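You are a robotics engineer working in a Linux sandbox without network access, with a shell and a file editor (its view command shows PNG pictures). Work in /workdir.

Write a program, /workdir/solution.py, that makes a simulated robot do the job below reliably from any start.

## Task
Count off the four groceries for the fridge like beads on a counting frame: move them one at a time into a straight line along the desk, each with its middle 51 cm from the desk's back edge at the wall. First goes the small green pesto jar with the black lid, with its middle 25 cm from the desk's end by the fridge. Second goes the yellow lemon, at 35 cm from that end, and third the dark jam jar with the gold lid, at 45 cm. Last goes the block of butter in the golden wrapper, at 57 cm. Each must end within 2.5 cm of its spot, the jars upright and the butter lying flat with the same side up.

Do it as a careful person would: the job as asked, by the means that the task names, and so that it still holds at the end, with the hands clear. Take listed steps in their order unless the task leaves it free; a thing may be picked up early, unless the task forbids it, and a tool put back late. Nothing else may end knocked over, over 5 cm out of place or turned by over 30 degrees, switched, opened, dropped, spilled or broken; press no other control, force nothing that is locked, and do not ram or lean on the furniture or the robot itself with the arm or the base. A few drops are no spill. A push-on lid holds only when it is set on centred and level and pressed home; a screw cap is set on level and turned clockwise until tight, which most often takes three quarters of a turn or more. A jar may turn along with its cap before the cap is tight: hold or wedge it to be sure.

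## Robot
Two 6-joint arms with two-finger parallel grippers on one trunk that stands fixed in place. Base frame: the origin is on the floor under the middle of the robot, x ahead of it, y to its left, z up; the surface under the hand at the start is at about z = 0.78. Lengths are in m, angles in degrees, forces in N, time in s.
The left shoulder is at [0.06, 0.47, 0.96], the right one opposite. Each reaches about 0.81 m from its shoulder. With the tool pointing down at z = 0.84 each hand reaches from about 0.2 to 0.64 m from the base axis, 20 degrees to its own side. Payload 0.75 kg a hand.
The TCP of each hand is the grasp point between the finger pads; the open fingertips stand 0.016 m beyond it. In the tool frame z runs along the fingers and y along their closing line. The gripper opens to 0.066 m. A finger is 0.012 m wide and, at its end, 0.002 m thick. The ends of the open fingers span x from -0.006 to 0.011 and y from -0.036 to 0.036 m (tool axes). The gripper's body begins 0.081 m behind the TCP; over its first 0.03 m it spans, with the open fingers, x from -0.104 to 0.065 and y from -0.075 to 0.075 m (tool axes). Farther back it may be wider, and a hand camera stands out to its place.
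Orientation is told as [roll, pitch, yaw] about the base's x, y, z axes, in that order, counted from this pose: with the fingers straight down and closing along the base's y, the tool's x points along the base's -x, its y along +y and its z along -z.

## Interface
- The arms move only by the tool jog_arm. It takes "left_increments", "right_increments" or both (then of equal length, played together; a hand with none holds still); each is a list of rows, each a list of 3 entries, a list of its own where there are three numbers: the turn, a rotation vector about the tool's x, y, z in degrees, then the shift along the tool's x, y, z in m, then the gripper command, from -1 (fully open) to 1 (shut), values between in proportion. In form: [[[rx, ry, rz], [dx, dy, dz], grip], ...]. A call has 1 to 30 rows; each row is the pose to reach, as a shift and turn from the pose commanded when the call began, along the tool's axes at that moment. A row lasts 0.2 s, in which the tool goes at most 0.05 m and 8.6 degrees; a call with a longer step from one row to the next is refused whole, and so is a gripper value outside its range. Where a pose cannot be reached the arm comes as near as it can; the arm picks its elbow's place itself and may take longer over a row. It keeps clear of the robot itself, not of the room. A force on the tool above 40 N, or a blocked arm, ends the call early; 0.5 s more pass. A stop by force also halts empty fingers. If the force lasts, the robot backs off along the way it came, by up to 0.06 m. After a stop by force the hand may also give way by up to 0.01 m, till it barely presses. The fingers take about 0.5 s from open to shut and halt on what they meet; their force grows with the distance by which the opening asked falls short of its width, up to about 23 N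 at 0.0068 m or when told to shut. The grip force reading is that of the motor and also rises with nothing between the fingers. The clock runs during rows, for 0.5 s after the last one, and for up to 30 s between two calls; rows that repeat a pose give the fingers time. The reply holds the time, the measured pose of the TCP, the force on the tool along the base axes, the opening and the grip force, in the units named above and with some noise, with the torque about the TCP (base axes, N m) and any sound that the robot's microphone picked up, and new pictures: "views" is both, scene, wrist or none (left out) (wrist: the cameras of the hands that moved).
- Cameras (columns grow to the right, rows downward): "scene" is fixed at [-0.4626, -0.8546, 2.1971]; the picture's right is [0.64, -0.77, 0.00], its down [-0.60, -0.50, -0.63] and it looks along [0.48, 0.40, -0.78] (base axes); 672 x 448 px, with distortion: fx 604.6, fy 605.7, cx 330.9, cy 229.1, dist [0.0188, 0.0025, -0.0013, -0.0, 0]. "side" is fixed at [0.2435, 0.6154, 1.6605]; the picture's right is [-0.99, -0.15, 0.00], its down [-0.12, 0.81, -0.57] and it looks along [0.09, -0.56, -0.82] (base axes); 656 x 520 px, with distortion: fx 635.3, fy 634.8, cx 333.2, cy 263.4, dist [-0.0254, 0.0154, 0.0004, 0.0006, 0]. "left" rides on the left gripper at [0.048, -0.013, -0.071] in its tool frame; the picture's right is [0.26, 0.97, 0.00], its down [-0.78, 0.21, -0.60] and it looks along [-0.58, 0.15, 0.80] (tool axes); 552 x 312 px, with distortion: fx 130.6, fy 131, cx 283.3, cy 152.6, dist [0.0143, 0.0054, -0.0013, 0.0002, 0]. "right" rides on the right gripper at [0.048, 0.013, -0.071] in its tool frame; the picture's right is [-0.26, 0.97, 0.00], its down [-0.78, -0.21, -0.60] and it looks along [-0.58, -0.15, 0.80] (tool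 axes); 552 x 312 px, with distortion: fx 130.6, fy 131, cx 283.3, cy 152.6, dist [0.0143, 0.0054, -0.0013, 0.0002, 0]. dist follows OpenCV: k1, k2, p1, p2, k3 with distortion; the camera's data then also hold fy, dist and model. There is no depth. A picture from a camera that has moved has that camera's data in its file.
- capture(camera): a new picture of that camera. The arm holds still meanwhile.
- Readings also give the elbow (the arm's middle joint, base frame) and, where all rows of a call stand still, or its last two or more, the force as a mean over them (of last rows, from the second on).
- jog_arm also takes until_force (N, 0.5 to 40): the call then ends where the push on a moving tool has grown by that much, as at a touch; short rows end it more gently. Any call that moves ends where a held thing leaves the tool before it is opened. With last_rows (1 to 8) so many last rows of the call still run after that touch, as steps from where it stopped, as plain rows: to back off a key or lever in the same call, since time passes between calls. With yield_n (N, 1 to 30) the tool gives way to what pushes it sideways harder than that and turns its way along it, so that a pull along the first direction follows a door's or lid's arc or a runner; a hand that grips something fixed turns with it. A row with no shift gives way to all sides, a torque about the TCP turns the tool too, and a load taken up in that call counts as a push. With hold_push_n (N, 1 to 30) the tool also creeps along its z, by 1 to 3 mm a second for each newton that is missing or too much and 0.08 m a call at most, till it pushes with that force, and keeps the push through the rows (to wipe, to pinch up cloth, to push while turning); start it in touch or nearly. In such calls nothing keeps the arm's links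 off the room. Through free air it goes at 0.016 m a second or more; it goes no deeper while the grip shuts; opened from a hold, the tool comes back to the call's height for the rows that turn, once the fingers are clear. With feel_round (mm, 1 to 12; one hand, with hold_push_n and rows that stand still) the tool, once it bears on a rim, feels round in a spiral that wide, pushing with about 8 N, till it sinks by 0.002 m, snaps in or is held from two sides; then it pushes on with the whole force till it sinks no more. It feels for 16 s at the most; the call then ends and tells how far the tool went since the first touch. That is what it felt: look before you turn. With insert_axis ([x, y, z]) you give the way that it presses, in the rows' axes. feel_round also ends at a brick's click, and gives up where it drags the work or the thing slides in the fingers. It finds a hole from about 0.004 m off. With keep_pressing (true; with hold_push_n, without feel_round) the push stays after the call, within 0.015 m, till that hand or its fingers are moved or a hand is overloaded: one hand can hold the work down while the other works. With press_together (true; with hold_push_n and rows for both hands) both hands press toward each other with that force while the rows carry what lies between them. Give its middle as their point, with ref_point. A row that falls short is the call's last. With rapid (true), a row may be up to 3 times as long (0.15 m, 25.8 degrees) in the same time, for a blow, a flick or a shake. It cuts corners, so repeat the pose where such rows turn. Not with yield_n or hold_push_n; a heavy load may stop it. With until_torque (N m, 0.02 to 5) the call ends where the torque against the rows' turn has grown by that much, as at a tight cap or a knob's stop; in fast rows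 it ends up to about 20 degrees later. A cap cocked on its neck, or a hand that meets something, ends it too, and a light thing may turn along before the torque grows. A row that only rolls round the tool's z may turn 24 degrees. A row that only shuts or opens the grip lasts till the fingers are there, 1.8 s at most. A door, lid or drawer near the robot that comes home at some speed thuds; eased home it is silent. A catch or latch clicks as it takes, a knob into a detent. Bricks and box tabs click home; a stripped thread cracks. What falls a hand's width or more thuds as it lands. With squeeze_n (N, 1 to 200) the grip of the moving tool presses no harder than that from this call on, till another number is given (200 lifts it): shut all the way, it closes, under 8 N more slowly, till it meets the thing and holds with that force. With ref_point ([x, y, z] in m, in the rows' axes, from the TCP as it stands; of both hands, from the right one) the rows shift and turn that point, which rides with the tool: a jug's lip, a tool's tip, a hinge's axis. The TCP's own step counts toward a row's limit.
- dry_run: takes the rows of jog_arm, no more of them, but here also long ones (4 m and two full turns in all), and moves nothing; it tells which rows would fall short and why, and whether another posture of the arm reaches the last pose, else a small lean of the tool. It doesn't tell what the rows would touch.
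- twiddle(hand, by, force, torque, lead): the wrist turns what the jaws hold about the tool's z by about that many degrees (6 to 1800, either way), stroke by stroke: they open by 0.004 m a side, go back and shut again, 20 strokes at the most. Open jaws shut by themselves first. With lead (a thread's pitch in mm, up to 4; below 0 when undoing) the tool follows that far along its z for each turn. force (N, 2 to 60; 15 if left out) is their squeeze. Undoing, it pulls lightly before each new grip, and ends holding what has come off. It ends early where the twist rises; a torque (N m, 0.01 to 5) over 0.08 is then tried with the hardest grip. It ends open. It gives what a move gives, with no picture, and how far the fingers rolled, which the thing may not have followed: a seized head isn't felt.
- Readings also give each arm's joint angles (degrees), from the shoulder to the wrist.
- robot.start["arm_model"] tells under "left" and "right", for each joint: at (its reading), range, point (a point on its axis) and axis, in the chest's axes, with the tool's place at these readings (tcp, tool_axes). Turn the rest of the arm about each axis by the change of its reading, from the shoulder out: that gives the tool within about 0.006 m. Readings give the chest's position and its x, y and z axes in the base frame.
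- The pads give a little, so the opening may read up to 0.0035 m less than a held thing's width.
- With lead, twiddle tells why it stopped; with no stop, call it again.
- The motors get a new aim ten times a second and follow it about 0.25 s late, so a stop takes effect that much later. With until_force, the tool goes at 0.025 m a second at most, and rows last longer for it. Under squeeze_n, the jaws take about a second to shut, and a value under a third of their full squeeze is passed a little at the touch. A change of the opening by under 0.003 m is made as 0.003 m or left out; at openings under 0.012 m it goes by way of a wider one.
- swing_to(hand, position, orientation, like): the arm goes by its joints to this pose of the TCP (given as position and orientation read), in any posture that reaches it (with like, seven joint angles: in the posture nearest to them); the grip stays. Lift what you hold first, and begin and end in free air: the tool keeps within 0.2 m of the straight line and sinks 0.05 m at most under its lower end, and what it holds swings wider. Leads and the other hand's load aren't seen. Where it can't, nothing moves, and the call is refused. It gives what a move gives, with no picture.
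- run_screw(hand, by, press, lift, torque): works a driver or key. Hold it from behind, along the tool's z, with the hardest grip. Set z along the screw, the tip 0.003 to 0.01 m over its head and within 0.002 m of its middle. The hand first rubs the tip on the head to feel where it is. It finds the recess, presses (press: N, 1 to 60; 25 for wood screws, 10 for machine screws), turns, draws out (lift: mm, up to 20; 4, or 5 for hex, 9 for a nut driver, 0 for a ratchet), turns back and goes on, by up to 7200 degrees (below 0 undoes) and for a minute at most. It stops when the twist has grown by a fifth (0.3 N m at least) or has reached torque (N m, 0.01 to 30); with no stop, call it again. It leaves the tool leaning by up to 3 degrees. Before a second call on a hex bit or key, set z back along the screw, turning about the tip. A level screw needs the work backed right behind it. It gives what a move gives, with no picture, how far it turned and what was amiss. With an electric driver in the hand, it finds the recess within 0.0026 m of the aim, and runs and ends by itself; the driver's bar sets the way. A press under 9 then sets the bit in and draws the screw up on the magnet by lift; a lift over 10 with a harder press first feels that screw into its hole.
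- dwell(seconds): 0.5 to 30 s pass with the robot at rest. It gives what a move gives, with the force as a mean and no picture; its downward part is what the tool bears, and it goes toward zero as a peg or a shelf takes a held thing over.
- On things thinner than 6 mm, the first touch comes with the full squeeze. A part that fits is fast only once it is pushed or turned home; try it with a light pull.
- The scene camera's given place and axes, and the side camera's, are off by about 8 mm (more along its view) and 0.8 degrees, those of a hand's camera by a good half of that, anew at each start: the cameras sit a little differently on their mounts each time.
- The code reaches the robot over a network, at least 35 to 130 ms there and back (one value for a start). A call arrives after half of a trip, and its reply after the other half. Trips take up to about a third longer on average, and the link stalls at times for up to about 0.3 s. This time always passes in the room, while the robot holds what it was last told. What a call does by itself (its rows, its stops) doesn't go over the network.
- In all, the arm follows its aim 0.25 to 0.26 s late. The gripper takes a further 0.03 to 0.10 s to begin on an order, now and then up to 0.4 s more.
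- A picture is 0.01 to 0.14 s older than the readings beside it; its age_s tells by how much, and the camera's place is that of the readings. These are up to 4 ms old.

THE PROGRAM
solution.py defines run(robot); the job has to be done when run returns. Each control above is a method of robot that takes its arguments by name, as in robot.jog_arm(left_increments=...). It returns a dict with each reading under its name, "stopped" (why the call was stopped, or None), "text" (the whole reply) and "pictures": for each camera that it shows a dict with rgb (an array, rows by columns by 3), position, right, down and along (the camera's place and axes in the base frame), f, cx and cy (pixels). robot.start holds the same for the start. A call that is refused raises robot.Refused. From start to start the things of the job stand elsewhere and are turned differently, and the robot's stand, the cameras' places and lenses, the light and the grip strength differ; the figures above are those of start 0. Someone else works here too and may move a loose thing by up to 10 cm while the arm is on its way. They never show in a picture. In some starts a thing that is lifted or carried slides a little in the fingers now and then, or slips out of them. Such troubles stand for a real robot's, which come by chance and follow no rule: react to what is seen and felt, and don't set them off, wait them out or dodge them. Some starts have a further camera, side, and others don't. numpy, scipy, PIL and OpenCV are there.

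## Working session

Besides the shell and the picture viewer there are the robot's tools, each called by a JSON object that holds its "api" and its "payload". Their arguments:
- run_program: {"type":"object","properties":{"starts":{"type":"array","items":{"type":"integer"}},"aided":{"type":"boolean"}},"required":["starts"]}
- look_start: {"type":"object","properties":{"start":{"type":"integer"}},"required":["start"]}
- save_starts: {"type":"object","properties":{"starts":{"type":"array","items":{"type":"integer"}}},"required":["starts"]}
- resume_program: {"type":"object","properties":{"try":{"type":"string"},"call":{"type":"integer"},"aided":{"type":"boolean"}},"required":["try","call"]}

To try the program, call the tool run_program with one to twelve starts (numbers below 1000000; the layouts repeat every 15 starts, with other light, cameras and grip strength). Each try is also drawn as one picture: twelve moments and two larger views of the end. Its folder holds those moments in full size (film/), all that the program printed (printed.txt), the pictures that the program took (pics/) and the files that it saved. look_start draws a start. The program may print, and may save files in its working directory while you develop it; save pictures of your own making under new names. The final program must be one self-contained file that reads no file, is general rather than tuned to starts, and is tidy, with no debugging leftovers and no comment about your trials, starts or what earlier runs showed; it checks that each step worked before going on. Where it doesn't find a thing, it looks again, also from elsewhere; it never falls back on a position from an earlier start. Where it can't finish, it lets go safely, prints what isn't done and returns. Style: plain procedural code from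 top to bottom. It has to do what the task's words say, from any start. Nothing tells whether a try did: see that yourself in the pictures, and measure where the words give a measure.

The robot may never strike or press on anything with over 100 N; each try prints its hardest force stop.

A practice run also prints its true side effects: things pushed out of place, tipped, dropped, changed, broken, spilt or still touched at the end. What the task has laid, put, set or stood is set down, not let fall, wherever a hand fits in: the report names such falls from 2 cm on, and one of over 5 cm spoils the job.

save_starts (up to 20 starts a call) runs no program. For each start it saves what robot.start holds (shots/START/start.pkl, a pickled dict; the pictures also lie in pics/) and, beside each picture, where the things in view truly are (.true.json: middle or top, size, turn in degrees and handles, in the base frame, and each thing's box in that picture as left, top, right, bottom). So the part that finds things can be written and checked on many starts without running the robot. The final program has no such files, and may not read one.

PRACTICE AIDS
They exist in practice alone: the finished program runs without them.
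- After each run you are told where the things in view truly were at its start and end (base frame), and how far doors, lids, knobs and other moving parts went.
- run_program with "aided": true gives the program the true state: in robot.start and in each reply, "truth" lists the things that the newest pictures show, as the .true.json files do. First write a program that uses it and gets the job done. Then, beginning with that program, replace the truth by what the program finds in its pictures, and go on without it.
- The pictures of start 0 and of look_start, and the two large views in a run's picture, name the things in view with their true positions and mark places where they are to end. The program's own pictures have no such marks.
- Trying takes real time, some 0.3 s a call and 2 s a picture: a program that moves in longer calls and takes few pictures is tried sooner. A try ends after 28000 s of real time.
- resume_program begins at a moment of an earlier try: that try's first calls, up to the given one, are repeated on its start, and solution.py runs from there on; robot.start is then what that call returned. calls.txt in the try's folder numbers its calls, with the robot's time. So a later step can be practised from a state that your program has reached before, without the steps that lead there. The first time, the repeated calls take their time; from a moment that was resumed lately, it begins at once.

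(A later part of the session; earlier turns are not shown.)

```bash
cd /workdir; cat solution.py | sed -n 1,560p
```

```text
"""Line up the pesto jar, the lemon, the jam jar and the butter along the desk.

The program keeps one estimate, STATE, of the desk's corner, the groceries and the errors of
the cameras and hands, and fits it to outlines in the pictures. Each grocery is then taken under
the hand camera, carried round the others, set down and measured before the next one is begun.
"""
import itertools

import cv2
import numpy as np
from scipy.sparse import coo_matrix
from scipy.sparse.csgraph import dijkstra
from scipy.spatial import KDTree
from scipy.spatial.transform import Rotation

DESK_Z = 0.78
FROM_BACK = 0.51
FROM_END = {"pesto jar": 0.25, "lemon": 0.35, "jam jar": 0.45, "butter": 0.57}
NEAT, GOOD_ENOUGH = 0.011, 0.021  # how near its spot a grocery is to be put, and how near it must stay
HANDS, FIXED = ("left", "right"), ("scene", "side")
SHOULDER = {"left": np.array([0.06, 0.47, 0.96]), "right": np.array([0.06, -0.47, 0.96])}
TOOL_DOWN = np.diag([-1.0, 1.0, -1.0])
UP = np.array([0.0, 0.0, 1.0])
STAND_FRONT, STAND_TOP = 0.18, 0.835
SEAM = 0.005  # the wall's trim hides this much of the desk's back edge
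HOVER = 0.09  # how far back from a grasp the hand first looks
CARRY = 0.03  # how high over the desk a grocery is carried
# Places to look from: x, y, z, yaw and tilt of each hand.
POSTS = {"rest": {"left": (0.30, 0.42, 1.06, -10, 0), "right": (0.24, -0.70, 1.05, -20, 0)},
         "close": {"left": (0.30, 0.12, 1.04, -60, 0), "right": (0.30, -0.36, 1.04, 50, 0)},
         "near": {"left": (0.42, 0.18, 1.09, -30, 10), "right": (0.42, -0.30, 1.09, 20, 10)},
         "far": {"left": (0.68, 0.28, 1.00, -15, 45), "right": (0.68, -0.30, 1.00, 15, 45)},
         "wide": {"left": (0.56, 0.34, 1.08, 0, 30), "right": (0.56, -0.18, 1.08, 30, 30)}}


def ring(radius, z, count=36):
    angle = np.linspace(0, 2 * np.pi, count, endpoint=False)
    return np.c_[radius * np.cos(angle), radius * np.sin(angle), np.full(count, z)]


# The part of each grocery that is outlined in pictures (of a jar, its lid), with z counted from the desk top.
SHAPE = {
    "pesto jar": np.r_[ring(0.025, 0.0765), ring(0.025, 0.087), ring(0.0235, 0.089)],
    "lemon": np.concatenate([ring(np.cos(a), np.sin(a), 24) for a in np.linspace(-1.4, 1.4, 11)])
    * [0.040, 0.0292, 0.0288] + [0, 0, 0.0285],
    "jam jar": np.r_[ring(0.0305, 0.093), ring(0.0305, 0.104), ring(0.0285, 0.106)],
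    "butter": np.array([[x, y, z] for x in (-0.0495, 0.0495) for y in (-0.0305, 0.0305) for z in (0.001, 0.0395)]),
}
ROUND = ("pesto jar", "jam jar")
SEARCH_ORDER = ("jam jar", "lemon", "butter", "pesto jar")
WHOLE_DESK = (np.array([0.42, -0.15, 0.0]), 0.55)
# Each grocery's bulk as a rounded box: half length, half width, radius of the rounding, height.
BULK = {"pesto jar": (0, 0, 0.030, 0.089), "lemon": (0.015, 0, 0.030, 0.058),
        "jam jar": (0, 0, 0.036, 0.106), "butter": (0.050, 0.031, 0, 0.040)}
# How each grocery is taken: height of the grasp, width there, squeeze in N.
GRASP = {"pesto jar": (0.0825, 0.051, 200), "lemon": (0.0285, 0.058, 15),
         "jam jar": (0.099, 0.061, 200), "butter": (0.021, 0.062, 11)}
# The arm's stretch to keep within: joint friction reads as a force that grows with stretch and load.
EASY_STRETCH = {"pesto jar": 0.53, "lemon": 0.54, "jam jar": 0.51, "butter": 0.53}
# The greatest leverage at which the shoulder is trusted to raise the arm with each grocery.
LIFTABLE = {"pesto jar": 0.57, "lemon": 0.62, "jam jar": 0.52, "butter": 0.57}
WRIST = 0.2  # from the wrist's joint to the TCP
PAD = np.array([0.003, 0.0, 0.007])  # the point between the pads that takes a thing, in tool axes
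OPEN = 0.066

# Outline of an open finger as its hand's camera sees it, in tool axes: inner edge, tip, outer edge.
FINGER = np.array([[-0.0145, 0.036, -0.025], [-0.0005, 0.0324, 0.016], [0.0094, 0.0326, 0.016],
                   [0.0155, 0.0467, -0.015]])

# Points on the outside of the open gripper and its camera, in tool axes.
GRIPPER = np.array(
    [[x, side * y, z] for side in (-1, 1) for y, z, xs in (
        (0.036, 0.016, (-0.006, 0.011)), (0.042, 0.0, (-0.009, 0.014)), (0.047, -0.015, (-0.012, 0.016)),
        (0.053, -0.03, (-0.015, 0.018)), (0.059, -0.045, (-0.018, 0.02)), (0.067, -0.063, (-0.02, 0.02)),
        (0.03, -0.058, (0.045, 0.068)), (0.0, -0.058, (0.045, 0.068))) for x in xs]
    + [[x, y, -0.081] for x in np.linspace(-0.104, 0.065, 6) for y in np.linspace(-0.075, 0.075, 5)]
    + [[0.065, y, z] for y in (-0.05, 0, 0.05) for z in (-0.12, -0.16, -0.2)])

# Boxes that cover a hand in pictures: their x, y and z ranges in tool axes.
HAND_BOXES = (((-0.02, 0.02), (-0.06, 0.06), (-0.09, 0.025)), ((-0.13, 0.07), (-0.035, 0.035), (-0.2, -0.06)),
              ((-0.05, 0.05), (-0.085, 0.085), (-0.13, -0.06)))

STATE = {}  # name -> current values
PRIOR = {}  # name -> (expected values, their spread)
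NOW = {}  # the latest readings
LAST_VIEW = {}  # hand -> the latest picture of its camera
HELD = {}  # hand -> the grocery that its fingers are shut on
LIMIT = {}  # grocery -> LIFTABLE, or less once the shoulder has failed to raise it
DRAG = {}  # hand -> the upward force that friction shows while it sinks through free air
PICTURE_NUMBERS = itertools.count()


# ---------------------------------------------------------------- geometry and estimation

def turn(vector):
    """The rotation matrix of a rotation vector in radians."""
    return cv2.Rodrigues(np.asarray(vector, float))[0]


def declare(name, values, spread):
    """Enter a part of the estimate, with how far it may be off."""
    STATE[name] = np.array(values, float)
    PRIOR[name] = (np.array(values, float), np.array(spread, float))


def read_pose(reading, hand):
    """The TCP and the tool's axes (columns) as the robot reads them."""
    rotation = Rotation.from_euler("xyz", reading[hand + "_orientation"], degrees=True)
    return np.array(reading[hand + "_position"]), rotation.as_matrix() @ TOOL_DOWN


def true_hand(view):
    """The pose of the hand that took this picture, corrected by its estimated error."""
    error = STATE[view["error"]]
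    return view["tcp"] + error[:3], turn(error[3:]) @ view["tool"]


def hand_pose(hand):
    """The hand's present pose, corrected by the error that its latest picture showed."""
    tcp, tool = read_pose(NOW, hand)
    return true_hand({**LAST_VIEW[hand], "tcp": tcp, "tool": tool})


def camera_pose(view):
    """The camera's corrected place and axes (rows: right, down, along)."""
    error = STATE[view["camera"]]
    place, axes = view["place"] + error[:3] @ view["axes"], turn(error[3:]) @ view["axes"]
    if view["camera"] not in HANDS:
        return place, axes
    tcp, tool = true_hand(view)
    return tcp + tool @ place, axes @ tool.T


def project(view, points):
    """Pixels of base-frame points; those behind the camera land far outside the picture."""
    place, axes = camera_pose(view)
    local = (points - place) @ axes.T
    depth = np.maximum(local[..., 2], 1e-3)
    x, y = np.clip(local[..., 0] / depth, -6, 6), np.clip(local[..., 1] / depth, -6, 6)
    k1, k2, p1, p2, k3 = view["dist"]
    r = x * x + y * y
    scale = 1 + r * (k1 + r * (k2 + r * k3))
    return np.stack([x * scale + 2 * p1 * x * y + p2 * (r + 2 * x * x),
                     y * scale + 2 * p2 * x * y + p1 * (r + 2 * y * y)], -1) * view["f"] + view["centre"]


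def on_desk(pose, points):
    """Base-frame places of points of a thing whose pose on the desk is (x, y, yaw)."""
    return points @ turn(UP * pose[2]).T + [pose[0], pose[1], DESK_Z + STATE["height"][0]]


def bulk_points(name):
    """Points round a grocery's bulk, in its own axes."""
    length, width, radius, height = BULK[name]
    rim = ring(1, 0, 16)
    rim = np.sign(rim.round(3)) * [length, width, 0] + radius * rim
    return np.concatenate([rim + z * UP for z in (0, height)])


def standing():
    """The groceries whose places on the desk are known."""
    return [name for name in SHAPE if name in STATE]


def placed(view, name, points):
    """Base-frame places of model points of a grocery, the desk or the picture's own fingers."""
    if name != "fingers":
        return on_desk(STATE[name], points)
    tcp, tool = true_hand(view)
    return points @ tool.T + tcp


def misfit(match):
    """How far, in pixels, the model's outline lies from the edges found for it."""
    pixels = project(match["view"], placed(match["view"], match["name"], match["points"]))
    return ((pixels - match["edges"]) * match["normals"]).sum(1)


def solve(matches, free, rounds=6):
    """Adjust the named parts of STATE to the matches and their priors, discounting outliers."""
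    ends = np.cumsum([len(STATE[name]) for name in free])
    slots = {name: np.arange(end - len(STATE[name]), end) for name, end in zip(free, ends)}
    for _ in range(rounds):
        stiffness = np.concatenate([PRIOR[name][1] ** -2.0 for name in free])
        normal = np.diag(stiffness)
        pull = stiffness * np.concatenate([PRIOR[name][0] - STATE[name] for name in free])
        for match in matches:
            view = match["view"]
            names = [n for n in (view["camera"], view.get("error"), match["name"], "height") if n in slots]
            if not names:
                continue
            error, slopes = misfit(match), []
            for name in names:
                for i in range(len(STATE[name])):
                    STATE[name][i] += 1e-5
                    slopes.append((misfit(match) - error) / 1e-5)
                    STATE[name][i] -= 1e-5
            slopes, index = np.array(slopes), np.concatenate([slots[name] for name in names])
            if match["name"] in SHAPE:  # blur may swell or shrink a whole outline a little
                slopes, error = slopes - 0.6 * slopes.mean(1, keepdims=True), error - 0.6 * np.median(error)
            width = max(0.35 * match["reach"], 1.5 * np.median(abs(error)))
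            weight = min(1, 12 / len(error)) / width ** 2 / (1 + (error / width) ** 2) * 2
            normal[np.ix_(index, index)] += (slopes * weight) @ slopes.T
            pull[index] -= (slopes * weight) @ error
        step = np.linalg.solve(normal, pull)
        for name in free:
            STATE[name] = STATE[name] + step[slots[name]]


# ---------------------------------------------------------------- pictures

def sample(image, pixels):
    """The image's values at an array of pixels; 0 outside it."""
    flat = np.clip(pixels, -100, 5000).reshape(-1, 2).astype(np.float32)
    count = len(flat)
    grid = np.resize(flat, (count // 1024 + 1, 1024, 2))
    values = cv2.remap(image, grid, None, cv2.INTER_LINEAR)
    return values.reshape(-1, *image.shape[2:])[:count].reshape(pixels.shape[:-1] + image.shape[2:])


def ramp(values, low, high):
    return np.clip((values - low) / (high - low), 0, 1)


def cover(free, view, parts):
    """A copy of the mask free, with 0 where the picture shows one of the convex parts."""
    free = free.copy()
    place, axes = camera_pose(view)
    for part in parts:
        part = part[(part - place) @ axes[2] > 0.03]
        if len(part) > 2:
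            cv2.fillConvexPoly(free, cv2.convexHull(project(view, part).round().astype(np.int32)), 0)
    return free


def robot_mask(view, reading):
    """1 where the picture is free of the robot's arms, fingers and stand, else 0."""
    free = np.ones(view["size"], np.float32)
    parts = []
    for hand in HANDS:
        tcp, tool = read_pose(reading, hand)
        if hand == view["camera"]:
            for side in (-1, 1):
                outline = project(view, placed(view, "fingers", FINGER * [1, side, 1]))
                far = [tip + 40 * (base - tip) for base, tip in (outline[[3, 2]], outline[[0, 1]])]
                corners = np.array([outline[1], outline[2], *far]).round().astype(np.int32)
                cv2.fillPoly(free, [corners], 0)
                cv2.polylines(free, [corners], True, 0, 7)
            continue
        elbow, wrist = np.array(reading[hand + "_elbow"]), tcp - WRIST * tool[:, 2]
        for a, b in ((SHOULDER[hand] - 0.1 * UP, SHOULDER[hand]), (SHOULDER[hand], elbow), (elbow, wrist)):
            parts.append(np.concatenate([end + ring(0.055, z, 8) for end in (a, b) for z in (-0.04, 0.04)]))
        parts += [np.array(list(itertools.product(*box))) @ tool.T + tcp for box in HAND_BOXES]
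    for y in np.arange(-0.6, 0.6, 0.1):
        parts.append(np.array([[x, y + dy, z] for x in (0.0, STAND_FRONT + 0.005) for dy in (0, 0.1)
                               for z in (STAND_TOP - 0.03, STAND_TOP)]))
    return cover(free, view, parts)


def without_others(view, name):
    """The view with all other groceries masked out."""
    others = [on_desk(STATE[other], bulk_points(other)) for other in standing() if other != name]
    return {**view, "free": cover(view["free"], view, others)}


def make_view(reading, camera):
    """A picture with its camera's data, its mask and its colour channels."""
    picture = reading["pictures"][camera]
    view = {"camera": camera, "reading": reading, "size": picture["rgb"].shape[:2],
            "dist": picture.get("dist", np.zeros(5)), "f": np.array([picture["f"], picture.get("fy", picture["f"])]),
            "centre": np.array([picture["cx"], picture["cy"]]), "place": np.array(picture["position"]),
            "axes": np.array([picture["right"], picture["down"], picture["along"]])}
    if camera in HANDS:
        view["tcp"], view["tool"] = read_pose(reading, camera)
        view["place"] = (view["place"] - view["tcp"]) @ view["tool"]
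        view["axes"] = view["axes"] @ view["tool"]
        error, novelty = np.zeros(6), 1.0
        if camera in LAST_VIEW:  # a hand's error changes slowly with its posture
            last = LAST_VIEW[camera]
            error = STATE[last["error"]]
            novelty = min(1.0, 0.25 + 3 * np.linalg.norm(view["tcp"] - last["tcp"])
                          + 0.5 * np.linalg.norm(view["tool"] - last["tool"]))
        view["error"] = f"hand error {next(PICTURE_NUMBERS)}"
        declare(view["error"], error * (1 - 0.3 * novelty ** 2), novelty * np.repeat([0.006, 0.05], 3))
        LAST_VIEW[camera] = view
    if camera not in STATE:
        scale = 0.55 if camera in HANDS else 1.0
        declare(camera, np.zeros(6), scale * np.array([0.005, 0.005, 0.01, 0.009, 0.009, 0.009]))
    view["free"] = robot_mask(view, reading)
    add_channels(view, picture["rgb"].astype(np.float32))
    return view


def add_channels(view, raw):
    """Add images of how light, yellow, gold, green and dark the picture is, relative to the desk's colour."""
    rgb = cv2.GaussianBlur(raw, (0, 0), 0.8)
    x, y = np.meshgrid(np.arange(0.22, 0.85, 0.01), np.arange(-0.5, 0.3, 0.01))
    pixels = project(view, np.stack([x, y, np.full_like(x, DESK_Z)], -1).reshape(-1, 3))
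    pixels = np.unique(pixels.round(), axis=0)
    colours = sample(rgb, pixels)[sample(view["free"], pixels) > 0.99]
    if len(colours) < 50:
        colours = rgb.reshape(-1, 3)
    brightness = colours.sum(1)
    desk = np.maximum(np.median(colours[brightness >= 0.6 * np.percentile(brightness, 80)], 0), 1)
    red, green, blue = cv2.split(rgb / desk)
    view["light"] = (red + green) / 2
    gold = view["light"] - blue
    yellow = ramp(gold / (view["light"] + 0.1), 0.2, 0.4) * ramp(red - green, -0.02, 0.04)
    view["vivid"] = ramp(gold - blue, 0.5, 0.8)
    view["green"] = ramp(green - np.maximum(red, blue), 0.01, 0.05) * ramp(green, 0.75, 0.6)
    view["dark"] = -np.minimum(green + 2 * np.maximum(green - blue, 0), 1)
    view["black"] = ramp(view["dark"], -0.55, -0.3)
    patches = cv2.findContours((yellow > 0.5).astype(np.uint8), cv2.RETR_EXTERNAL, cv2.CHAIN_APPROX_SIMPLE)[0]
    view["yellow"] = np.maximum(yellow, cv2.drawContours(np.zeros_like(yellow), patches, -1, 1.0, -1))
    # Gold edges are located in nearly linear light, where blur does not shift them.
    red, green, blue = cv2.split(cv2.GaussianBlur((raw / desk) ** 1.6, (0, 0), 0.8))
    view["gold"] = (red + green) / 2 - blue


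def find_edges(view, name, points, normals, channel, reach, least):
    """Match model points to the steepest fall of a channel along their outward normals."""
    steps = np.arange(-reach - 1, reach + 1.1, 0.5)
    pixels = project(view, placed(view, name, points))
    probes = pixels[:, None] + steps[:, None] * normals[:, None]
    along = normals[:, None, ::-1] * [1, -1]
    profile = sum(sample(view[channel], probes + side * along) for side in (-1, 0, 1)) / 3
    fall = profile[:, :-2] - profile[:, 2:]
    peaks = fall[:, 1:-1] * (fall[:, 1:-1] >= np.maximum(fall[:, :-2], fall[:, 2:]))
    best = 1 + (peaks / (1 + 0.5 * (steps[2:-2] / reach) ** 2)).argmax(1)
    before, peak, after = (fall[np.arange(len(fall)), best + i] for i in (-1, 0, 1))
    shift = steps[best + 1] + 0.25 * np.clip((after - before) / np.maximum(2 * peak - before - after, 1e-6), -1, 1)
    edges = pixels + shift[:, None] * normals
    free = np.ones_like(view["free"]) if name == "fingers" else view["free"]
    seen = np.min([sample(free, edges + side * normals) for side in (-2, 0, 2)], 0) > 0.99
    good = seen & (peak > least) & (peak >= np.maximum(before, after))
    return {"view": view, "name": name, "points": points[good], "normals": normals[good], "edges": edges[good],
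            "seen": seen.sum(), "reach": reach}


def along_lines(view, name, starts, ends, shares, inside):
    """Points on model lines and their picture normals, facing away from the inside point(s)."""
    points = starts + shares[:, None] * (ends - starts)
    pixels, ahead, inner = (project(view, placed(view, name, p)) for p in
                            (points, points + 0.01 * (ends - starts), points + 0.05 * (inside - points)))
    normals = (ahead - pixels)[:, ::-1] * [1, -1]
    normals /= np.maximum(np.linalg.norm(normals, axis=1, keepdims=True), 1e-9)
    return points, normals * np.sign(((pixels - inner) * normals).sum(1))[:, None]


def match_thing(view, name, reach):
    """Edges within reach (pixels) of a grocery's expected outline."""
    shape = SHAPE[name]
    place, axes = camera_pose(view)
    local = (placed(view, name, shape) - place) @ axes.T
    flat = local[:, :2] / np.maximum(local[:, 2:], 1e-3)
    order = cv2.convexHull((flat * 1e3).astype(np.float32), returnPoints=False)[:, 0]
    order = np.r_[order, order[0]]
    hull, length = shape[order], np.r_[0, np.cumsum(np.linalg.norm(np.diff(flat[order], axis=0), axis=1))]
    spots = np.interp((np.arange(60) + 0.5) / 60 * length[-1], length, np.arange(len(hull)))
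    side = spots.astype(int)
    points, normals = along_lines(view, name, hull[side], hull[side + 1], spots - side, shape.mean(0))
    channel = "dark" if name == "pesto jar" else "yellow" if reach > 4 else "gold"  # yellow is blind to print
    return find_edges(view, name, points, normals, channel, reach, 0.035)


def match_fingers(view, reach):
    """Edges within reach (pixels) of the open fingers' expected outline."""
    side = np.repeat([0, 1, 2], [14, 6, 14])
    shares = np.concatenate([np.linspace(0.05, 0.95, 14), np.linspace(0.25, 0.75, 6), np.linspace(0.08, 0.95, 14)])
    both = []
    for finger in (FINGER * [1, -1, 1], FINGER):
        both.append(along_lines(view, "fingers", finger[side], finger[side + 1], shares, finger.mean(0)))
    points, normals = (np.concatenate(part) for part in zip(*both))
    return find_edges(view, "fingers", points, -normals, "light", reach, 0.06)


def share_fitting(match, tolerance=1.0):
    """The share of the visible outline that lies on edges."""
    return (abs(misfit(match)) < tolerance).sum() / max(match["seen"], 1)


def calibrate_hand_camera(view):
    """Find how the camera sits on its hand from the outline of the open fingers."""
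    for reach in (14, 10, 6, 3, 2):
        match = match_fingers(view, reach)
        if len(match["points"]) < 10:
            return None
        solve([match], [view["camera"]], 3)
    return match if share_fitting(match) > 0.65 else None


def seen_mean(view, channel, pixels):
    """A channel's mean over each row of pixels, leaving out those that are masked."""
    seen = sample(view["free"], pixels)
    return (sample(view[channel], pixels) * seen).sum(1) / np.maximum(seen.sum(1), 1)


def search(view, name, near, radius, step):
    """The score and pose, within radius of near, at which the picture's colours best show the thing."""
    x, y = np.meshgrid(*[np.arange(-radius, radius + 1e-6, step)] * 2)
    spots = np.c_[x.ravel(), y.ravel()][np.hypot(x, y).ravel() <= radius] + near[:2]
    shape, colour = SHAPE[name], "black" if name == "pesto jar" else "yellow"
    shape = shape[::1 + len(shape) // 30 // 2 * 2]
    middles = project(view, np.c_[spots, np.full(len(spots), DESK_Z + shape[:, 2].mean())])
    keep = (sample(cv2.blur(view[colour] * view["free"], (9, 9)), middles) > 0.1) & (spots[:, 0] > STAND_FRONT)
    spots, middles = spots[keep], middles[keep][:, None]
    best = (0.0, None)
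    if not len(spots):
        return best
    for yaw in [0.0] if name in ROUND else np.arange(0, np.pi, np.pi / 12):
        pixels = project(view, on_desk([0, 0, yaw], shape) + np.c_[spots, np.zeros(len(spots))][:, None]) - middles
        rim = np.take_along_axis(pixels, (pixels @ ring(1, 0, 12)[:, :2].T).argmax(1)[..., None], 1)
        rim = np.concatenate([rim, (rim + np.roll(rim, 1, 1)) / 2], 1)
        inner = middles + np.concatenate([0.55 * rim, 0.9 * rim], 1)
        outer = middles + np.concatenate([1.15 * rim, 1.35 * rim], 1)
        score = seen_mean(view, colour, inner) - seen_mean(view, colour, outer)
        if name == "pesto jar":
            body = middles + np.concatenate([1.1 * rim, 1.4 * rim, 1.8 * rim], 1)
            score *= 0.5 + 0.5 * ramp(seen_mean(view, "green", body), 0, 0.05)
        elif radius > 0.1:  # a wide search has to tell the lemon from the golden things
            vivid = seen_mean(view, "vivid", inner)
            score *= 0.4 + 0.6 * (ramp(vivid, 0.15, 0.5) if name == "lemon" else ramp(vivid, 0.6, 0.25))
        score *= ramp(sample(view["free"], outer).mean(1), 0.2, 0.7)
        if score.max() > best[0]:
            best = (float(score.max()), np.r_[spots[score.argmax()], yaw])
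    return best


def refine(view, name, guess, spread, matcher, reaches, tolerance):
    """Edges that outline a thing in one picture, from a rough pose; None if it does not fit. STATE is kept."""
    saved, prior = dict(STATE), dict(PRIOR)
    declare(name, guess, spread)
    for reach in reaches:
        match = matcher(reach)
        if len(match["points"]) < 12:
            match = None
            break
        solve([match], [name] + ([view["error"]] if "error" in view else []), 3)
    if match:
        match["pose"], match["quality"] = STATE[name], share_fitting(match, tolerance)
    for table, old in ((STATE, saved), (PRIOR, prior)):
        table.clear()
        table.update(old)
    return match if match and match["quality"] > 0.6 else None


def fit_thing(view, name, guess):
    """Edges that outline a grocery, sought from coarse to fine; None if too little of it fits."""
    size = 0.03 * view["f"][0] / np.linalg.norm(on_desk(guess, SHAPE[name]).mean(0) - camera_pose(view)[0])
    match = refine(view, name, guess, [0.02, 0.02, 0.001 if name in ROUND else 0.5],
                   lambda reach: match_thing(view, name, reach),
                   [max(2.0, round(share * size)) for share in (0.4, 0.3, 0.2, 0.12, 0.05)], max(1.0, size / 20))
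    return {**match, "size": size} if match and match["seen"] >= 24 else None


def fit_desk_edge(view, axis, near, reach):
    """Edges on the desk's back edge (axis 0) or end (axis 1), sought within reach of the corner near.

    The edge is the first straight fall in brightness on the way out from the middle of the desk.
    """
    out, along = np.eye(3)[axis], -np.eye(3)[1 - axis]
    spots = np.linspace(0.03, 0.8 if axis == 0 else 0.62, 70)
    line = np.r_[near[:2], DESK_Z] + spots[:, None] * along
    visible = sample(view["free"], project(view, line)) > 0.5
    pivot = spots[visible].mean() if visible.any() else spots.mean()
    offsets, slopes = np.arange(-reach, reach, 0.002), np.arange(-0.15, 0.151, 0.005)
    wide = np.arange(-reach - 0.13, reach + 0.13, 0.002)
    grid = line + wide[:, None, None] * out
    pixels = project(view, grid)
    normals = (project(view, grid + 0.001 * along) - pixels)[..., ::-1] * [1, -1]
    normals *= np.sign(((project(view, grid + 0.001 * out) - pixels) * normals).sum(-1, keepdims=True))
    normals /= np.maximum(np.linalg.norm(normals, axis=-1, keepdims=True), 1e-9)
    inner, outer = (sample(view["light"], pixels + side * normals) for side in (-1.3, 1.3))
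    seen = (np.min([sample(view["free"], pixels + side * normals) for side in (-3, 3)], 0) > 0.99) & (inner > 0.4)
    fall = (inner - outer) / np.maximum(inner, 0.4) * seen
    fall /= 0.1 + abs(fall)
    rows = np.rint((offsets[:, None] + slopes[:, None, None] * (spots - pivot) - wide[0]) / 0.002).astype(int)
    columns = np.arange(len(spots))
    scores = fall[rows, columns].sum(-1) / np.maximum(seen[rows, columns].sum(-1), 16)
    profile = scores.max(0)
    if profile.max() < 0.2:
        return None
    strong = profile >= max(0.2, 0.6 * profile.max())
    first = strong.argmax()
    column = first + profile[first:first + np.r_[strong[first:], False].argmin()].argmax()
    slope = slopes[scores[:, column].argmax()]
    guess = np.r_[near[:2] + (offsets[column] - slope * pivot) * out[:2], np.arctan(slope) * (1 - 2 * axis)]

    def matcher(pixel_reach):
        ends = np.tile(along, (len(spots), 1))
        points, normals = along_lines(view, "desk", 0 * ends, ends, spots, 0.3 * (along - out))
        return find_edges(view, "desk", points, normals, "light", pixel_reach, 0.012)

    match = refine(view, "desk", guess, np.r_[0.001 + 0.05 * out[:2], 0.1], matcher, (3, 2), 1.0)
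    if match:
        match["axis"], match["offset"] = axis, near[axis] + offsets[column]
    return match


# ---------------------------------------------------------------- the desk and what stands on it

def alike(pose, yaw):
    """The same pose of a symmetric thing, with its yaw within a quarter turn of the given one."""
    return np.r_[pose[:2], yaw + (pose[2] - yaw + np.pi / 2) % np.pi - np.pi / 2]


def locate(views, name, near, radius, least=0.4):
    """Matches for a thing, the best first, in the pictures that agree on where it is within radius of near."""
    views = [without_others(view, name) for view in views]
    hits = [search(view, name, near, radius, 0.005 if radius < 0.2 else 0.008) for view in views]
    hits = [(score, pose) for score, pose in hits if score > least]
    if not hits:
        return []
    agreeing = [[hit for hit in hits if np.linalg.norm(hit[1][:2] - pose[:2]) < 0.06] for _, pose in hits]
    chosen = max(agreeing, key=lambda group: sum(score ** 2 for score, _ in group))
    centre = np.median([pose for _, pose in chosen], 0)
    yaw = alike(max(chosen, key=lambda hit: hit[0])[1], near[2])[2]
    matches = []
    for view in views:
        score, pose = search(view, name, centre, *((0.06, 0.004) if len(views) > 1 else (0.01, 0.002)))
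        match = fit_thing(view, name, alike(pose, yaw)) if score > 0.4 else None
        if match:
            matches.append({**match, "score": score})
    return sorted(matches, key=lambda match: -match["score"] * match["seen"])


def expect(name, pose, spread):
    """Note where a grocery stands, to within spread."""
    declare(name, pose, [spread, spread, 0.001 if name in ROUND else 0.3])


def adjust(matches, free):
    """Solve, dropping one by one the matches that cannot be brought to agree with the rest."""
    matches = list(matches)
    solve(matches, free, 10)
    while matches:
        errors = [np.median(abs(misfit(match))) / max(1, match.get("size", 0) / 20) for match in matches]
        if max(errors) < 1.3:
            break
        del matches[np.argmax(errors)]
        solve(matches, free, 4)
    return matches


def desk_edges(views, reach):
    """Matches for the desk's back edge and its end, within reach of where they are expected."""
    views = [without_others(view, "desk") for view in views]
    matches = [fit_desk_edge(view, axis, STATE["desk"], reach) for view in views for axis in (0, 1)]
    return [match for match in matches if match]


def measure_desk(views, fingers):
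    """Fit the desk's corner, the groceries and the cameras to the pictures; True if both edges were found."""
    declare("desk", [0.9, 0.4, 0.0], [0.3, 0.3, 0.02])
    matches = desk_edges(views, 0.2)
    for axis in (0, 1):
        offsets = [match["offset"] for match in matches if match["axis"] == axis]
        if not offsets:
            return False
        STATE["desk"][axis] = np.median(offsets)
```

```bash
cd /workdir; cat solution.py | sed -n 560,1110p
```

```text
        STATE["desk"][axis] = np.median(offsets)
    for reach in (0.08, 0.04):
        matches = fingers + desk_edges(views, reach)
        for name in SEARCH_ORDER:
            found = locate(views, name, *((STATE[name], 0.05) if name in STATE else WHOLE_DESK))
            if found:
                expect(name, found[0]["pose"], 0.1)
            matches += found
        matches = adjust(matches, list(STATE))
    for name in standing():
        if any(match["name"] == name for match in matches):
            expect(name, STATE[name], 0.003)
        else:
            del STATE[name]
    return all(sum(match.get("axis") == axis for match in matches) >= 2 for axis in (0, 1))


def in_sight(view, name):
    """Whether the picture would show most of the thing at the place where it is expected."""
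    view = without_others(view, name)
    return sample(view["free"], project(view, on_desk(STATE[name], SHAPE[name]))).mean() > 0.7


def update(views):
    """Fit the hands' errors and the groceries' places to new pictures; returns the groceries seen."""
    errors = [view["error"] for view in views if "error" in view]
    matches = desk_edges([view for view in views if "error" in view], 0.18)
    known = {}
    for name in SEARCH_ORDER:
        if name not in STATE:
            found = locate(views, name, *WHOLE_DESK, least=0.55)
        else:
            found = locate(views, name, PRIOR[name][0], 0.04)
            if not found and any(in_sight(view, name) for view in views):
                found = locate(views, name, PRIOR[name][0], 0.16, least=0.55)
        if found:
            if name not in STATE:
                expect(name, found[0]["pose"], 0.05)
            known[name], STATE[name] = PRIOR[name], found[0]["pose"]
            matches += found
    if not matches:
        return []

    def shift(name):
        return np.linalg.norm(STATE[name][:2] - known[name][0][:2])

    for _ in range(5):  # a thing far from its known place has been moved and is no landmark
        for name, (pose, spread) in known.items():
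            PRIOR[name] = (pose, np.maximum(spread, [0.7 * shift(name)] * 2 + [0]))
        solve(matches, errors + list(known), 2)
    matches = adjust(matches, errors + list(known))
    seen = [name for name in known if any(match["name"] == name for match in matches)]
    for name, (pose, spread) in known.items():
        PRIOR[name] = (pose, spread)
        if name not in seen:
            STATE[name] = pose.copy()
        elif shift(name) > 0.012 or spread[0] > 0.003:
            expect(name, STATE[name], 0.003)
    return seen


def spot_of(name):
    """Where a grocery's middle is to end, measured from the desk's corner."""
    return on_desk(STATE["desk"], np.array([SEAM - FROM_BACK, -FROM_END[name], 0]))[:2]


def off_spot(name):
    return np.linalg.norm(STATE[name][:2] - spot_of(name))


# ---------------------------------------------------------------- planning

def tool_axes(yaw, tilt, lean=0):
    """The tool turned by yaw, tilted forward about its closing line and leaned sideways, in degrees."""
    return Rotation.from_euler("ZXY", [yaw, lean, -tilt], degrees=True).as_matrix() @ TOOL_DOWN


def grasp_pose(name, pose, grip):
    """The tool's pose that holds a grocery standing at pose; grip is the tool's axes in the grocery's."""
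    axes = turn(UP * pose[2]) @ grip
    return on_desk(pose, UP * GRASP[name][0]) - axes @ PAD, axes


def box_distance(beside, above):
    """The distance from a solid, negative inside it, given the distances from its side and its top."""
    return np.hypot(np.maximum(beside, 0), np.maximum(above, 0)) + np.minimum(np.maximum(beside, above), 0)


def distance_to(points, name):
    """The distance of each point from a standing grocery."""
    length, width, radius, height = BULK[name]
    x, y, z = np.moveaxis((points - on_desk(STATE[name], np.zeros(3))) @ turn(UP * STATE[name][2]), -1, 0)
    return box_distance(box_distance(abs(x) - length, abs(y) - width) - radius, z - height)


def clearance(points, name):
    """The least distance of each set of points from the robot's stand and the groceries other than name."""
    stand = box_distance(points[..., 0] - STAND_FRONT, points[..., 2] - STAND_TOP)
    return np.min([stand] + [distance_to(points, other) for other in standing() if other != name], 0).min(-1)


def posture(hand, position, axes):
    """The arm's stretch from shoulder to wrist (0.6 m at the most) and the wrist's bend in degrees."""
    wrist = position - WRIST * axes[..., 2] - SHOULDER[hand]
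    stretch = np.linalg.norm(wrist, axis=-1, keepdims=True)
    raised = UP - wrist * wrist[..., 2:] / stretch ** 2
    raised /= np.linalg.norm(raised, axis=-1, keepdims=True)
    forearm = wrist / 2 - raised * np.sqrt(np.maximum(0.303 ** 2 - stretch ** 2 / 4, 0))
    return stretch[..., 0], np.degrees(np.arccos(np.clip((forearm * axes[..., 2]).sum(-1) / 0.303, -1, 1)))


def strain(hand, name, position, axes):
    """A cost for holding a grocery with the arm stretched far or the wrist nearly straight."""
    stretch, bend = posture(hand, position, axes)
    return (np.maximum(stretch - EASY_STRETCH[name], 0) / 0.012) ** 2 + (np.maximum(25 - bend, 0) / 6) ** 2


def leverage(hand, position, axes):
    """How far out from the shoulder the weight of the hand and its load acts."""
    wrist = (position - WRIST * axes[..., 2] - SHOULDER[hand]) * [1, 1, 0]
    distance = np.linalg.norm(wrist, axis=-1)
    return distance + 0.4 * WRIST * (axes[..., 2] * wrist).sum(-1) / distance


def overload(hand, name, position, axes):
    """A cost for holding a grocery farther out than the shoulder can raise it."""
    return (np.maximum(leverage(hand, position, axes) - LIMIT[name], 0) / 0.012) ** 2


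def bearing(vector):
    """A vector's direction seen from above, in degrees."""
    return np.degrees(np.arctan2(vector[1], vector[0]))


def swing_in(hand, name, pose, grip):
    """Poses, from pose on, by which turning the hand about the wrist brings a far grocery toward the shoulder."""
    poses, heading, limit = [pose], bearing(pose[:2] - SHOULDER[hand][:2]), LIMIT[name]
    while True:
        position, axes = grasp_pose(name, poses[-1], grip)
        wrist = (position - WRIST * axes[:, 2] - SHOULDER[hand]) * [1, 1, 0]
        offset = (bearing(axes[:, 2]) - bearing(wrist) + 180) % 360 - 180
        if leverage(hand, position, axes) < limit or abs(offset) > 75 or axes[2, 2] < -0.9:
            return poses
        step, limit = np.copysign(np.radians(10), offset), LIMIT[name] - 0.015
        load = wrist + turn(step * UP) @ (np.r_[poses[-1][:2] - SHOULDER[hand][:2], 0] - wrist)
        back = np.radians(heading - bearing(load))
        poses.append(np.r_[(SHOULDER[hand] + turn(back * UP) @ load)[:2], poses[-1][2] + step + back])


def awkwardness(hand, name, pose, grip):
    """A cost for taking or leaving a grocery at pose: strain, twist of the wrist and tight spaces."""
    position, axes = grasp_pose(name, pose, grip)
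    yaw = bearing(np.cross(axes[:, 1], UP))
    twist = yaw - bearing(position - SHOULDER[hand])
    way = position - np.array([[0], [0.02], [0.04], [HOVER]]) * axes[:, 2]
    if posture(hand, way, axes)[0].max() > 0.592 or abs(yaw) > 140 or abs(twist) > 125:
        return np.inf
    room = clearance(GRIPPER @ axes.T + way[:, None], name).min()
    return strain(hand, name, position + CARRY * UP, axes) + (twist / 80) ** 2 + (max(0.025 - room, 0) / 0.008) ** 3


def choose_grasp(name, spot, failed):
    """The hand, grip and final pose that bring a grocery to spot most easily; None if it is out of reach.

    Grips like those in failed, a list of (hand, grip), are avoided.
    """
    start, best = STATE[name], (np.inf, None)
    yaws = range(-135, 136, 15) if name in ROUND else (0, 180)
    leans = (0, -10, 10, -20, 20, -27, 27) if name == "lemon" else (0,)
    for tilt, hand, yaw, lean in itertools.product(range(0, 71 if name in ROUND else 51, 5), HANDS, yaws, leans):
        grip = tool_axes(yaw, tilt, lean)
        taking = awkwardness(hand, name, start, grip) + (tilt / 22) ** 2 + (lean / 15) ** 2
        taking += sum(2 * np.exp(-8 * np.linalg.norm(grip - other) ** 2) for used, other in failed if used == hand)
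        if taking >= best[0]:
            continue
        swing = swing_in(hand, name, start, grip)
        taking += overload(hand, name, *grasp_pose(name, swing[-1], grip))
        if len(swing) > 1:
            taking += 2 + max(awkwardness(hand, name, pose, grip) for pose in swing[1:]) / 2
        for twist in np.radians(range(-90, 91, 15)):
            if taking >= best[0]:
                break
            end = np.r_[spot, swing[-1][2] + twist]
            crowding = max(0.02 - clearance(on_desk(end, bulk_points(name)), name), 0) / 0.008
            cost = taking + awkwardness(hand, name, end, grip) + crowding ** 2
            cost += (twist / (2.0 if name in ROUND else 0.5)) ** 2
            cost += strain(hand, name, *grasp_pose(name, (swing[-1] + end) / 2, grip)) / 2
            cost += overload(hand, name, *grasp_pose(name, end, grip))
            if cost < best[0]:
                best = (cost, (hand, grip, end))
    return best[1]


def plan_path(hand, name, grip, start, end):
    """Poses that take a held grocery from start to end, and their height: low and round the others if possible."""
    xs = np.arange(min(start[0], end[0] - 0.12), max(start[0], end[0]) + 0.16, 0.01)
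    ys = np.arange(min(start[1], end[1]) - 0.08, max(start[1], end[1]) + 0.1, 0.01)
    cells = np.stack(np.meshgrid(xs, ys, indexing="ij"), -1).reshape(-1, 2)
    behind, ahead = (np.linalg.norm(cells - pose[:2], axis=1) for pose in (start, end))
    yaws = start[2] + (end[2] - start[2]) * behind / np.maximum(behind + ahead, 1e-6)
    turns = Rotation.from_rotvec(yaws[:, None] * UP).as_matrix()
    tcp = UP * GRASP[name][0] - grip @ PAD
    points = np.vstack([tcp, GRIPPER @ grip.T + tcp, bulk_points(name)]) @ turns.transpose(0, 2, 1)
    points += np.c_[cells, np.full(len(cells), DESK_Z)][:, None]
    here, there = KDTree(cells).query_pairs(0.025, output_type="ndarray").T
    best = (np.inf, None)
    for height, penalty in ((CARRY, 0), (CARRY + 0.06, 1.0), (CARRY + 0.11, 2.0)):
        room = clearance(points + (height - 0.015) * UP, name)
        toll = 1 + (np.maximum(0.04 - room, 0) / 0.015) ** 4
        toll += sum(cost(hand, name, points[:, 0] + height * UP, turns @ grip) for cost in (strain, overload)) / 4
        lengths = np.linalg.norm(cells[here] - cells[there], axis=1) * (toll[here] + toll[there]) / 2
        graph = coo_matrix((lengths, (here, there)), shape=(len(cells), len(cells)))
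        costs, towards = dijkstra(graph, directed=False, indices=ahead.argmin(), return_predecessors=True)
        path = [behind.argmin()]
        while towards[path[-1]] >= 0:
            path.append(towards[path[-1]])
        if costs[path[0]] + penalty < best[0]:
            best = (costs[path[0]] + penalty, ([np.r_[cells[i], yaws[i]] for i in path[1:-1]] + [end], height))
    return best[1]


def in_the_way(name):
    """A grocery that stands on this one's spot and is not on its own."""
    rim = on_desk(np.r_[spot_of(name), STATE[name][2]], np.r_[bulk_points(name), np.zeros((1, 3))])
    for other in standing():
        if other != name and off_spot(other) > 0.025 and distance_to(rim, other).min() < 0.012:
            return other
    return None


def place_aside(name):
    """The nearest free place for a grocery, away from the line of spots."""
    line = spot_of(name)[0]
    ys = STATE[name][1] + np.arange(-0.12, 0.13, 0.02)
    places = [np.array([x, y]) for x in (line + 0.13, line - 0.11) for y in ys]

    def cost(place):
        room = clearance(on_desk(np.r_[place, STATE[name][2]], bulk_points(name)), name)
        return np.linalg.norm(place - STATE[name][:2]) + 10 * max(0.05 - room, 0)

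    return min(places, key=cost)


# ---------------------------------------------------------------- moving and looking

def jog(robot, hand, position, axes, wait=1, **options):
    """One call that moves the hand by what parts it from the pose; False if it was stopped or refused."""
    tcp, tool = hand_pose(hand)
    rotation = Rotation.from_matrix(tool.T @ axes).as_rotvec(degrees=True)
    shift = (position - tcp) @ read_pose(NOW, hand)[1]
    count = 1 + int(max(np.linalg.norm(rotation) / 7, np.linalg.norm(shift) / 0.035))
    shares = np.minimum(np.arange(1, count + wait + 1) / count, 1)[:30]
    rows = [[(share * rotation).tolist(), (share * shift).tolist(), 1 if hand in HELD else -1] for share in shares]
    try:
        NOW.update(robot.jog_arm(**{hand + "_increments": rows}, **options))
    except robot.Refused:
        return False
    return not NOW["stopped"]


def reach(robot, hand, position, axes, tolerance):
    """Move to a pose in free air, making up for what friction holds back; True if the hand got there."""
    for _ in range(3):
        if not jog(robot, hand, position, axes):
            return False
        if np.linalg.norm(hand_pose(hand)[0] - position) < tolerance:
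            return True
    return np.linalg.norm(hand_pose(hand)[0] - position) < 2 * tolerance


def upward_force(hand):
    return NOW[hand + "_wrist_force"][2]


def creep(robot, hand, target, axes, way, stride):
    """Step along way to target, keeping to the line; tells how it ended: arrived, touched or stopped.

    The joints' friction also holds the hand back and shows as a force, so a touch needs more than DRAG.
    """
    for _ in range(30):
        tcp = hand_pose(hand)[0]
        left = (target - tcp) @ way
        if left < 0.3 * stride:
            return "arrived"
        step = min(left, stride)
        if not jog(robot, hand, tcp + 0.7 * (target - tcp - left * way) + step * way, axes):
            return "stopped"
        stalled = (hand_pose(hand)[0] - tcp) @ way < 0.6 * step
        if upward_force(hand) > DRAG[hand] + (2 if stalled else 6):
            return "touched"
    return "stopped"


def start_rising(robot, hand, steps=9):
    """Turn the shoulder alone until it overcomes its friction, so that the hand then rises without a swerve.

    True if the shoulder has begun to move.
    """
    first = NOW[hand + "_joint angles"][1]
    for _ in range(steps):
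        tcp, tool = hand_pose(hand)
        axis = np.cross(tcp - WRIST * tool[:, 2] - SHOULDER[hand], UP)
        swing = turn(np.radians(0.8) * axis / np.linalg.norm(axis))
        if not jog(robot, hand, SHOULDER[hand] + swing @ (tcp - SHOULDER[hand]), swing @ tool):
            return False
        if NOW[hand + "_joint angles"][1] < first - 0.3:
            return True
        if upward_force(hand) < -18:
            return False
    return False


def by_elbow(hand, position, axes):
    """The pose, shifted toward or away from the shoulder so that the hand gets there with the shoulder at rest."""
    tcp, tool = hand_pose(hand)
    read_tcp, read_tool = read_pose(NOW, hand)
    wrist = read_tcp - WRIST * read_tool[:, 2] - SHOULDER[hand]
    elbow = NOW[hand + "_elbow"] - SHOULDER[hand]
    goal = wrist + position - tcp - WRIST * (axes[:, 2] - tool[:, 2])
    distance = np.hypot(*elbow[:2]) + np.sqrt(np.sum((wrist - elbow) ** 2) - (goal[2] - elbow[2]) ** 2)
    return position + goal * [1, 1, 0] * (distance / np.hypot(*goal[:2]) - 1), axes


def overhead(hand, position, axes):
    """A pose over position that clears the groceries and is within reach."""
    position = np.r_[position[:2], max(position[2], DESK_Z + 0.18)]
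    inward = (SHOULDER[hand] - position) * [1, 1, 0]
    return position + max(posture(hand, position, axes)[0] - 0.58, 0) * inward / np.linalg.norm(inward), axes


def travel(robot, hand, position, axes):
    """Go to a pose by way of the air over the groceries; True if the hand got there."""
    tcp, tool = hand_pose(hand)
    if tcp[2] < DESK_Z + 0.165 and not reach(robot, hand, *overhead(hand, tcp, tool), 0.015):
        return False
    if position[2] < DESK_Z + 0.165 and not reach(robot, hand, *overhead(hand, position, axes), 0.025):
        return False
    return reach(robot, hand, position, axes, 0.02)


def go_to_post(robot, post):
    """Bring both hands to a place to look from."""
    for hand, (*position, yaw, tilt) in POSTS[post].items():
        if np.linalg.norm(hand_pose(hand)[0] - position) > 0.04:
            travel(robot, hand, np.array(position), tool_axes(yaw, tilt))


def photograph(robot, cameras):
    """New views from those of the cameras that the robot has."""
    return [make_view({**NOW, **robot.capture(camera=camera)}, camera)
            for camera in cameras if camera in robot.start["pictures"]]


def survey(robot):
    """Measure the desk, the groceries and the cameras from several posts; True if the desk was found."""
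    views = [make_view(robot.start, camera) for camera in robot.start["pictures"]]
    fingers = []
    for posts in (("near", "far", "rest"), ("close", "wide", "rest")):
        for post in posts:
            go_to_post(robot, post)
            views += photograph(robot, HANDS + FIXED)
            fingers += [match for match in (calibrate_hand_camera(LAST_VIEW[hand]) for hand in HANDS) if match]
        for view in views:
            view["free"] = robot_mask(view, view["reading"])
        if measure_desk(views, fingers):
            return True
    return False


def seek(robot, name):
    """Look for a grocery from one post after another, first near its last place, then all over the desk."""
    for post in ("rest", "near", "close", "wide", "near", "close", "rest"):
        go_to_post(robot, post)
        if name in update(photograph(robot, HANDS + FIXED)):
            return True
        if post == "close":
            STATE.pop(name, None)
    return False


# ---------------------------------------------------------------- handling one grocery

def line_up(robot, hand, name, grip):
    """Bring the open fingers to just over a grocery, watching it; False if it is not where it was."""
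    planned = STATE[name].copy()
    height, width, _ = GRASP[name]
    entry = 0.016 - PAD[2] + (BULK[name][3] - height + 0.008 * abs(grip[2, 0])) / -grip[2, 2]
    slack = max(0.0007, (OPEN - width) / 2 - 0.003)
    position, axes = grasp_pose(name, planned, grip)
    DRAG[hand] = 6.0
    if not travel(robot, hand, position - HOVER * axes[:, 2], axes):
        return False
    for _ in range(16):
        seen = update(photograph(robot, [hand]))
        if name not in seen or np.linalg.norm(STATE[name][:2] - planned[:2]) > 0.02:
            return False
        position, axes = grasp_pose(name, STATE[name], grip)
        tcp, tool = hand_pose(hand)
        across, sideways, depth = (position - tcp) @ axes
        gap, skew = depth - entry, Rotation.from_matrix(tool.T @ axes).magnitude()
        if gap > 0.003:
            DRAG[hand] = max(DRAG[hand], upward_force(hand))
        if gap < 0.007 and abs(sideways) < slack and abs(across) < 0.004:
            return True
        gap = max(0.003, 0.45 * gap, min(0.03, np.hypot(across, sideways)))
        if not jog(robot, hand, position - (entry + gap) * axes[:, 2], axes if gap > 0.01 or skew > 0.05 else tool):
            return False
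    return False


def holds(hand, name):
    """Whether the fingers press on something of the grocery's width."""
    return abs(NOW[hand + "_grip_width"] - GRASP[name][1] + 0.002) < 0.008 and NOW[hand + "_finger_force"] > 2


def take(robot, hand, name, grip):
    """Slide the fingers round a grocery and close them; True if it is held."""
    position, axes = grasp_pose(name, STATE[name], grip)
    creep(robot, hand, position, hand_pose(hand)[1], axes[:, 2], 0.003)
    if (position - hand_pose(hand)[0]) @ axes[:, 2] > 0.005:
        return False
    HELD[hand] = name
    return jog(robot, hand, *hand_pose(hand), wait=4, squeeze_n=GRASP[name][2]) and holds(hand, name)


def carry(robot, hand, name, grip, end):
    """Lift the held grocery and carry it to over end; False if it slipped out or could not be got there."""
    def over(pose, height):
        position, axes = grasp_pose(name, pose, grip)
        return position + height * UP, axes

    pose = STATE[name]
    swing = swing_in(hand, name, pose, grip)
    if len(swing) > 1:
        start_rising(robot, hand, 3)
        for place, height in [(pose, 0.012)] + [(place, 0.024) for place in swing]:
            if not holds(hand, name) or not jog(robot, hand, *by_elbow(hand, *over(place, height))):
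                return False
        pose = np.r_[pose_under(hand, grip)[:2], swing[-1][2]]
    if not start_rising(robot, hand):
        if holds(hand, name):
            LIMIT[name] = min(LIMIT[name], leverage(hand, *hand_pose(hand)) - 0.02)
        return False
    path, height = plan_path(hand, name, grip, pose, end)
    if creep(robot, hand, *over(pose, height), UP, 0.012) != "arrived":
        return False
    for pose in path + [end]:
        if not holds(hand, name) or not jog(robot, hand, *over(pose, height)):
            return False
    return holds(hand, name)


def pose_under(hand, grip):
    """The pose on the desk over which the hand holds a grocery."""
    tcp, tool = hand_pose(hand)
    axes = tool @ grip.T
    return np.r_[(tcp + tool @ PAD)[:2], np.arctan2(axes[1, 0], axes[0, 0])]


def set_down(robot, hand, name, grip, pose):
    """Lower the held grocery at pose until the desk bears it; True if it does."""
    position, axes = grasp_pose(name, pose, grip)
    outcome = creep(robot, hand, position + 0.008 * UP, axes, -UP, 0.008)
    if outcome == "arrived":
        outcome = creep(robot, hand, position - 0.015 * UP, axes, -UP, 0.003)
    return outcome != "stopped" and holds(hand, name)


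def let_go(robot, hand, name, grip):
    """Open the fingers and draw them back."""
    if HELD.pop(hand, None):
        expect(name, pose_under(hand, grip) * [1, 1, name not in ROUND], 0.02)
        jog(robot, hand, *hand_pose(hand), wait=3, squeeze_n=200)
    tcp, tool = hand_pose(hand)
    start_rising(robot, hand)
    creep(robot, hand, tcp - 0.03 * tool[:, 2], tool, -tool[:, 2], 0.01)
    clear = grasp_pose(name, STATE[name], grip)[0][2] - HOVER * tool[2, 2]
    if hand_pose(hand)[0][2] < clear:
        reach(robot, hand, tcp + (clear - tcp[2]) / tool[2, 2] * tool[:, 2], tool, 0.015)


def bring(robot, name, spot, failed):
    """One attempt at moving a grocery to spot; returns whether it was set down there and the groceries seen after."""
    plan = choose_grasp(name, spot, failed)
    if plan is None:
        return False, []
    hand, grip, end = plan
    done = (line_up(robot, hand, name, grip) and take(robot, hand, name, grip)
            and carry(robot, hand, name, grip, end) and set_down(robot, hand, name, grip, end))
    if not done:
        failed.append((hand, grip))
        for _ in range(3 if hand in HELD else 0):  # what is still held is put down where it is
            jog(robot, hand, *hand_pose(hand), wait=3)
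            if not holds(hand, name) or set_down(robot, hand, name, grip, pose_under(hand, grip)):
                break
    let_go(robot, hand, name, grip)
    views = photograph(robot, [hand])
    go_to_post(robot, "rest")
    return done, update(views + photograph(robot, FIXED))


# ---------------------------------------------------------------- the job

def line_them_up(robot):
    """Keep moving the first grocery that is off its spot, until all are seen on theirs or one cannot be got there."""
    tolerance, tries = dict.fromkeys(FROM_END, NEAT), dict.fromkeys(FROM_END, 0)
    failed = {name: [] for name in FROM_END}
    seen = standing()
    while True:
        undone = [name for name in FROM_END if name not in STATE or off_spot(name) > tolerance[name]]
        if not undone:
            unseen = [name for name in FROM_END if name not in seen]
            if not unseen or not seek(robot, unseen[0]):
                return
            seen.append(unseen[0])
            continue
        name = undone[0]
        for earlier in list(FROM_END)[:list(FROM_END).index(name)]:
            tolerance[earlier] = GOOD_ENOUGH
        tries[name] += 1
        if tries[name] > 8 or (name not in STATE and not seek(robot, name)):
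            return
        go_to_post(robot, "rest")
        blocker = in_the_way(name)
        moved, spot = (blocker, place_aside(blocker)) if blocker else (name, spot_of(name))
        done, seen = bring(robot, moved, spot, failed[moved])
        if done and not blocker:
            tolerance[name] = min(tolerance[name] + 0.002, GOOD_ENOUGH)
        if moved not in seen:
            if not seek(robot, moved):
                return
            seen.append(moved)


def run(robot):
    for table in (STATE, PRIOR, NOW, LAST_VIEW, HELD):
        table.clear()
    NOW.update(robot.start)
    LIMIT.update(LIFTABLE)
    declare("height", [0], [0.003])
    if not survey(robot):
        print("Not done: the desk's edges were not found, so nothing was moved.")
        return
    line_them_up(robot)
    go_to_post(robot, "rest")
    for name in FROM_END:
        if name not in STATE:
            print(f"Not done: the {name} was not found standing on the desk.")
        else:
            verdict = "Done" if off_spot(name) <= GOOD_ENOUGH else "Not done"
            print(f"{verdict}: the {name} is {100 * off_spot(name):.1f} cm from its spot.")
```

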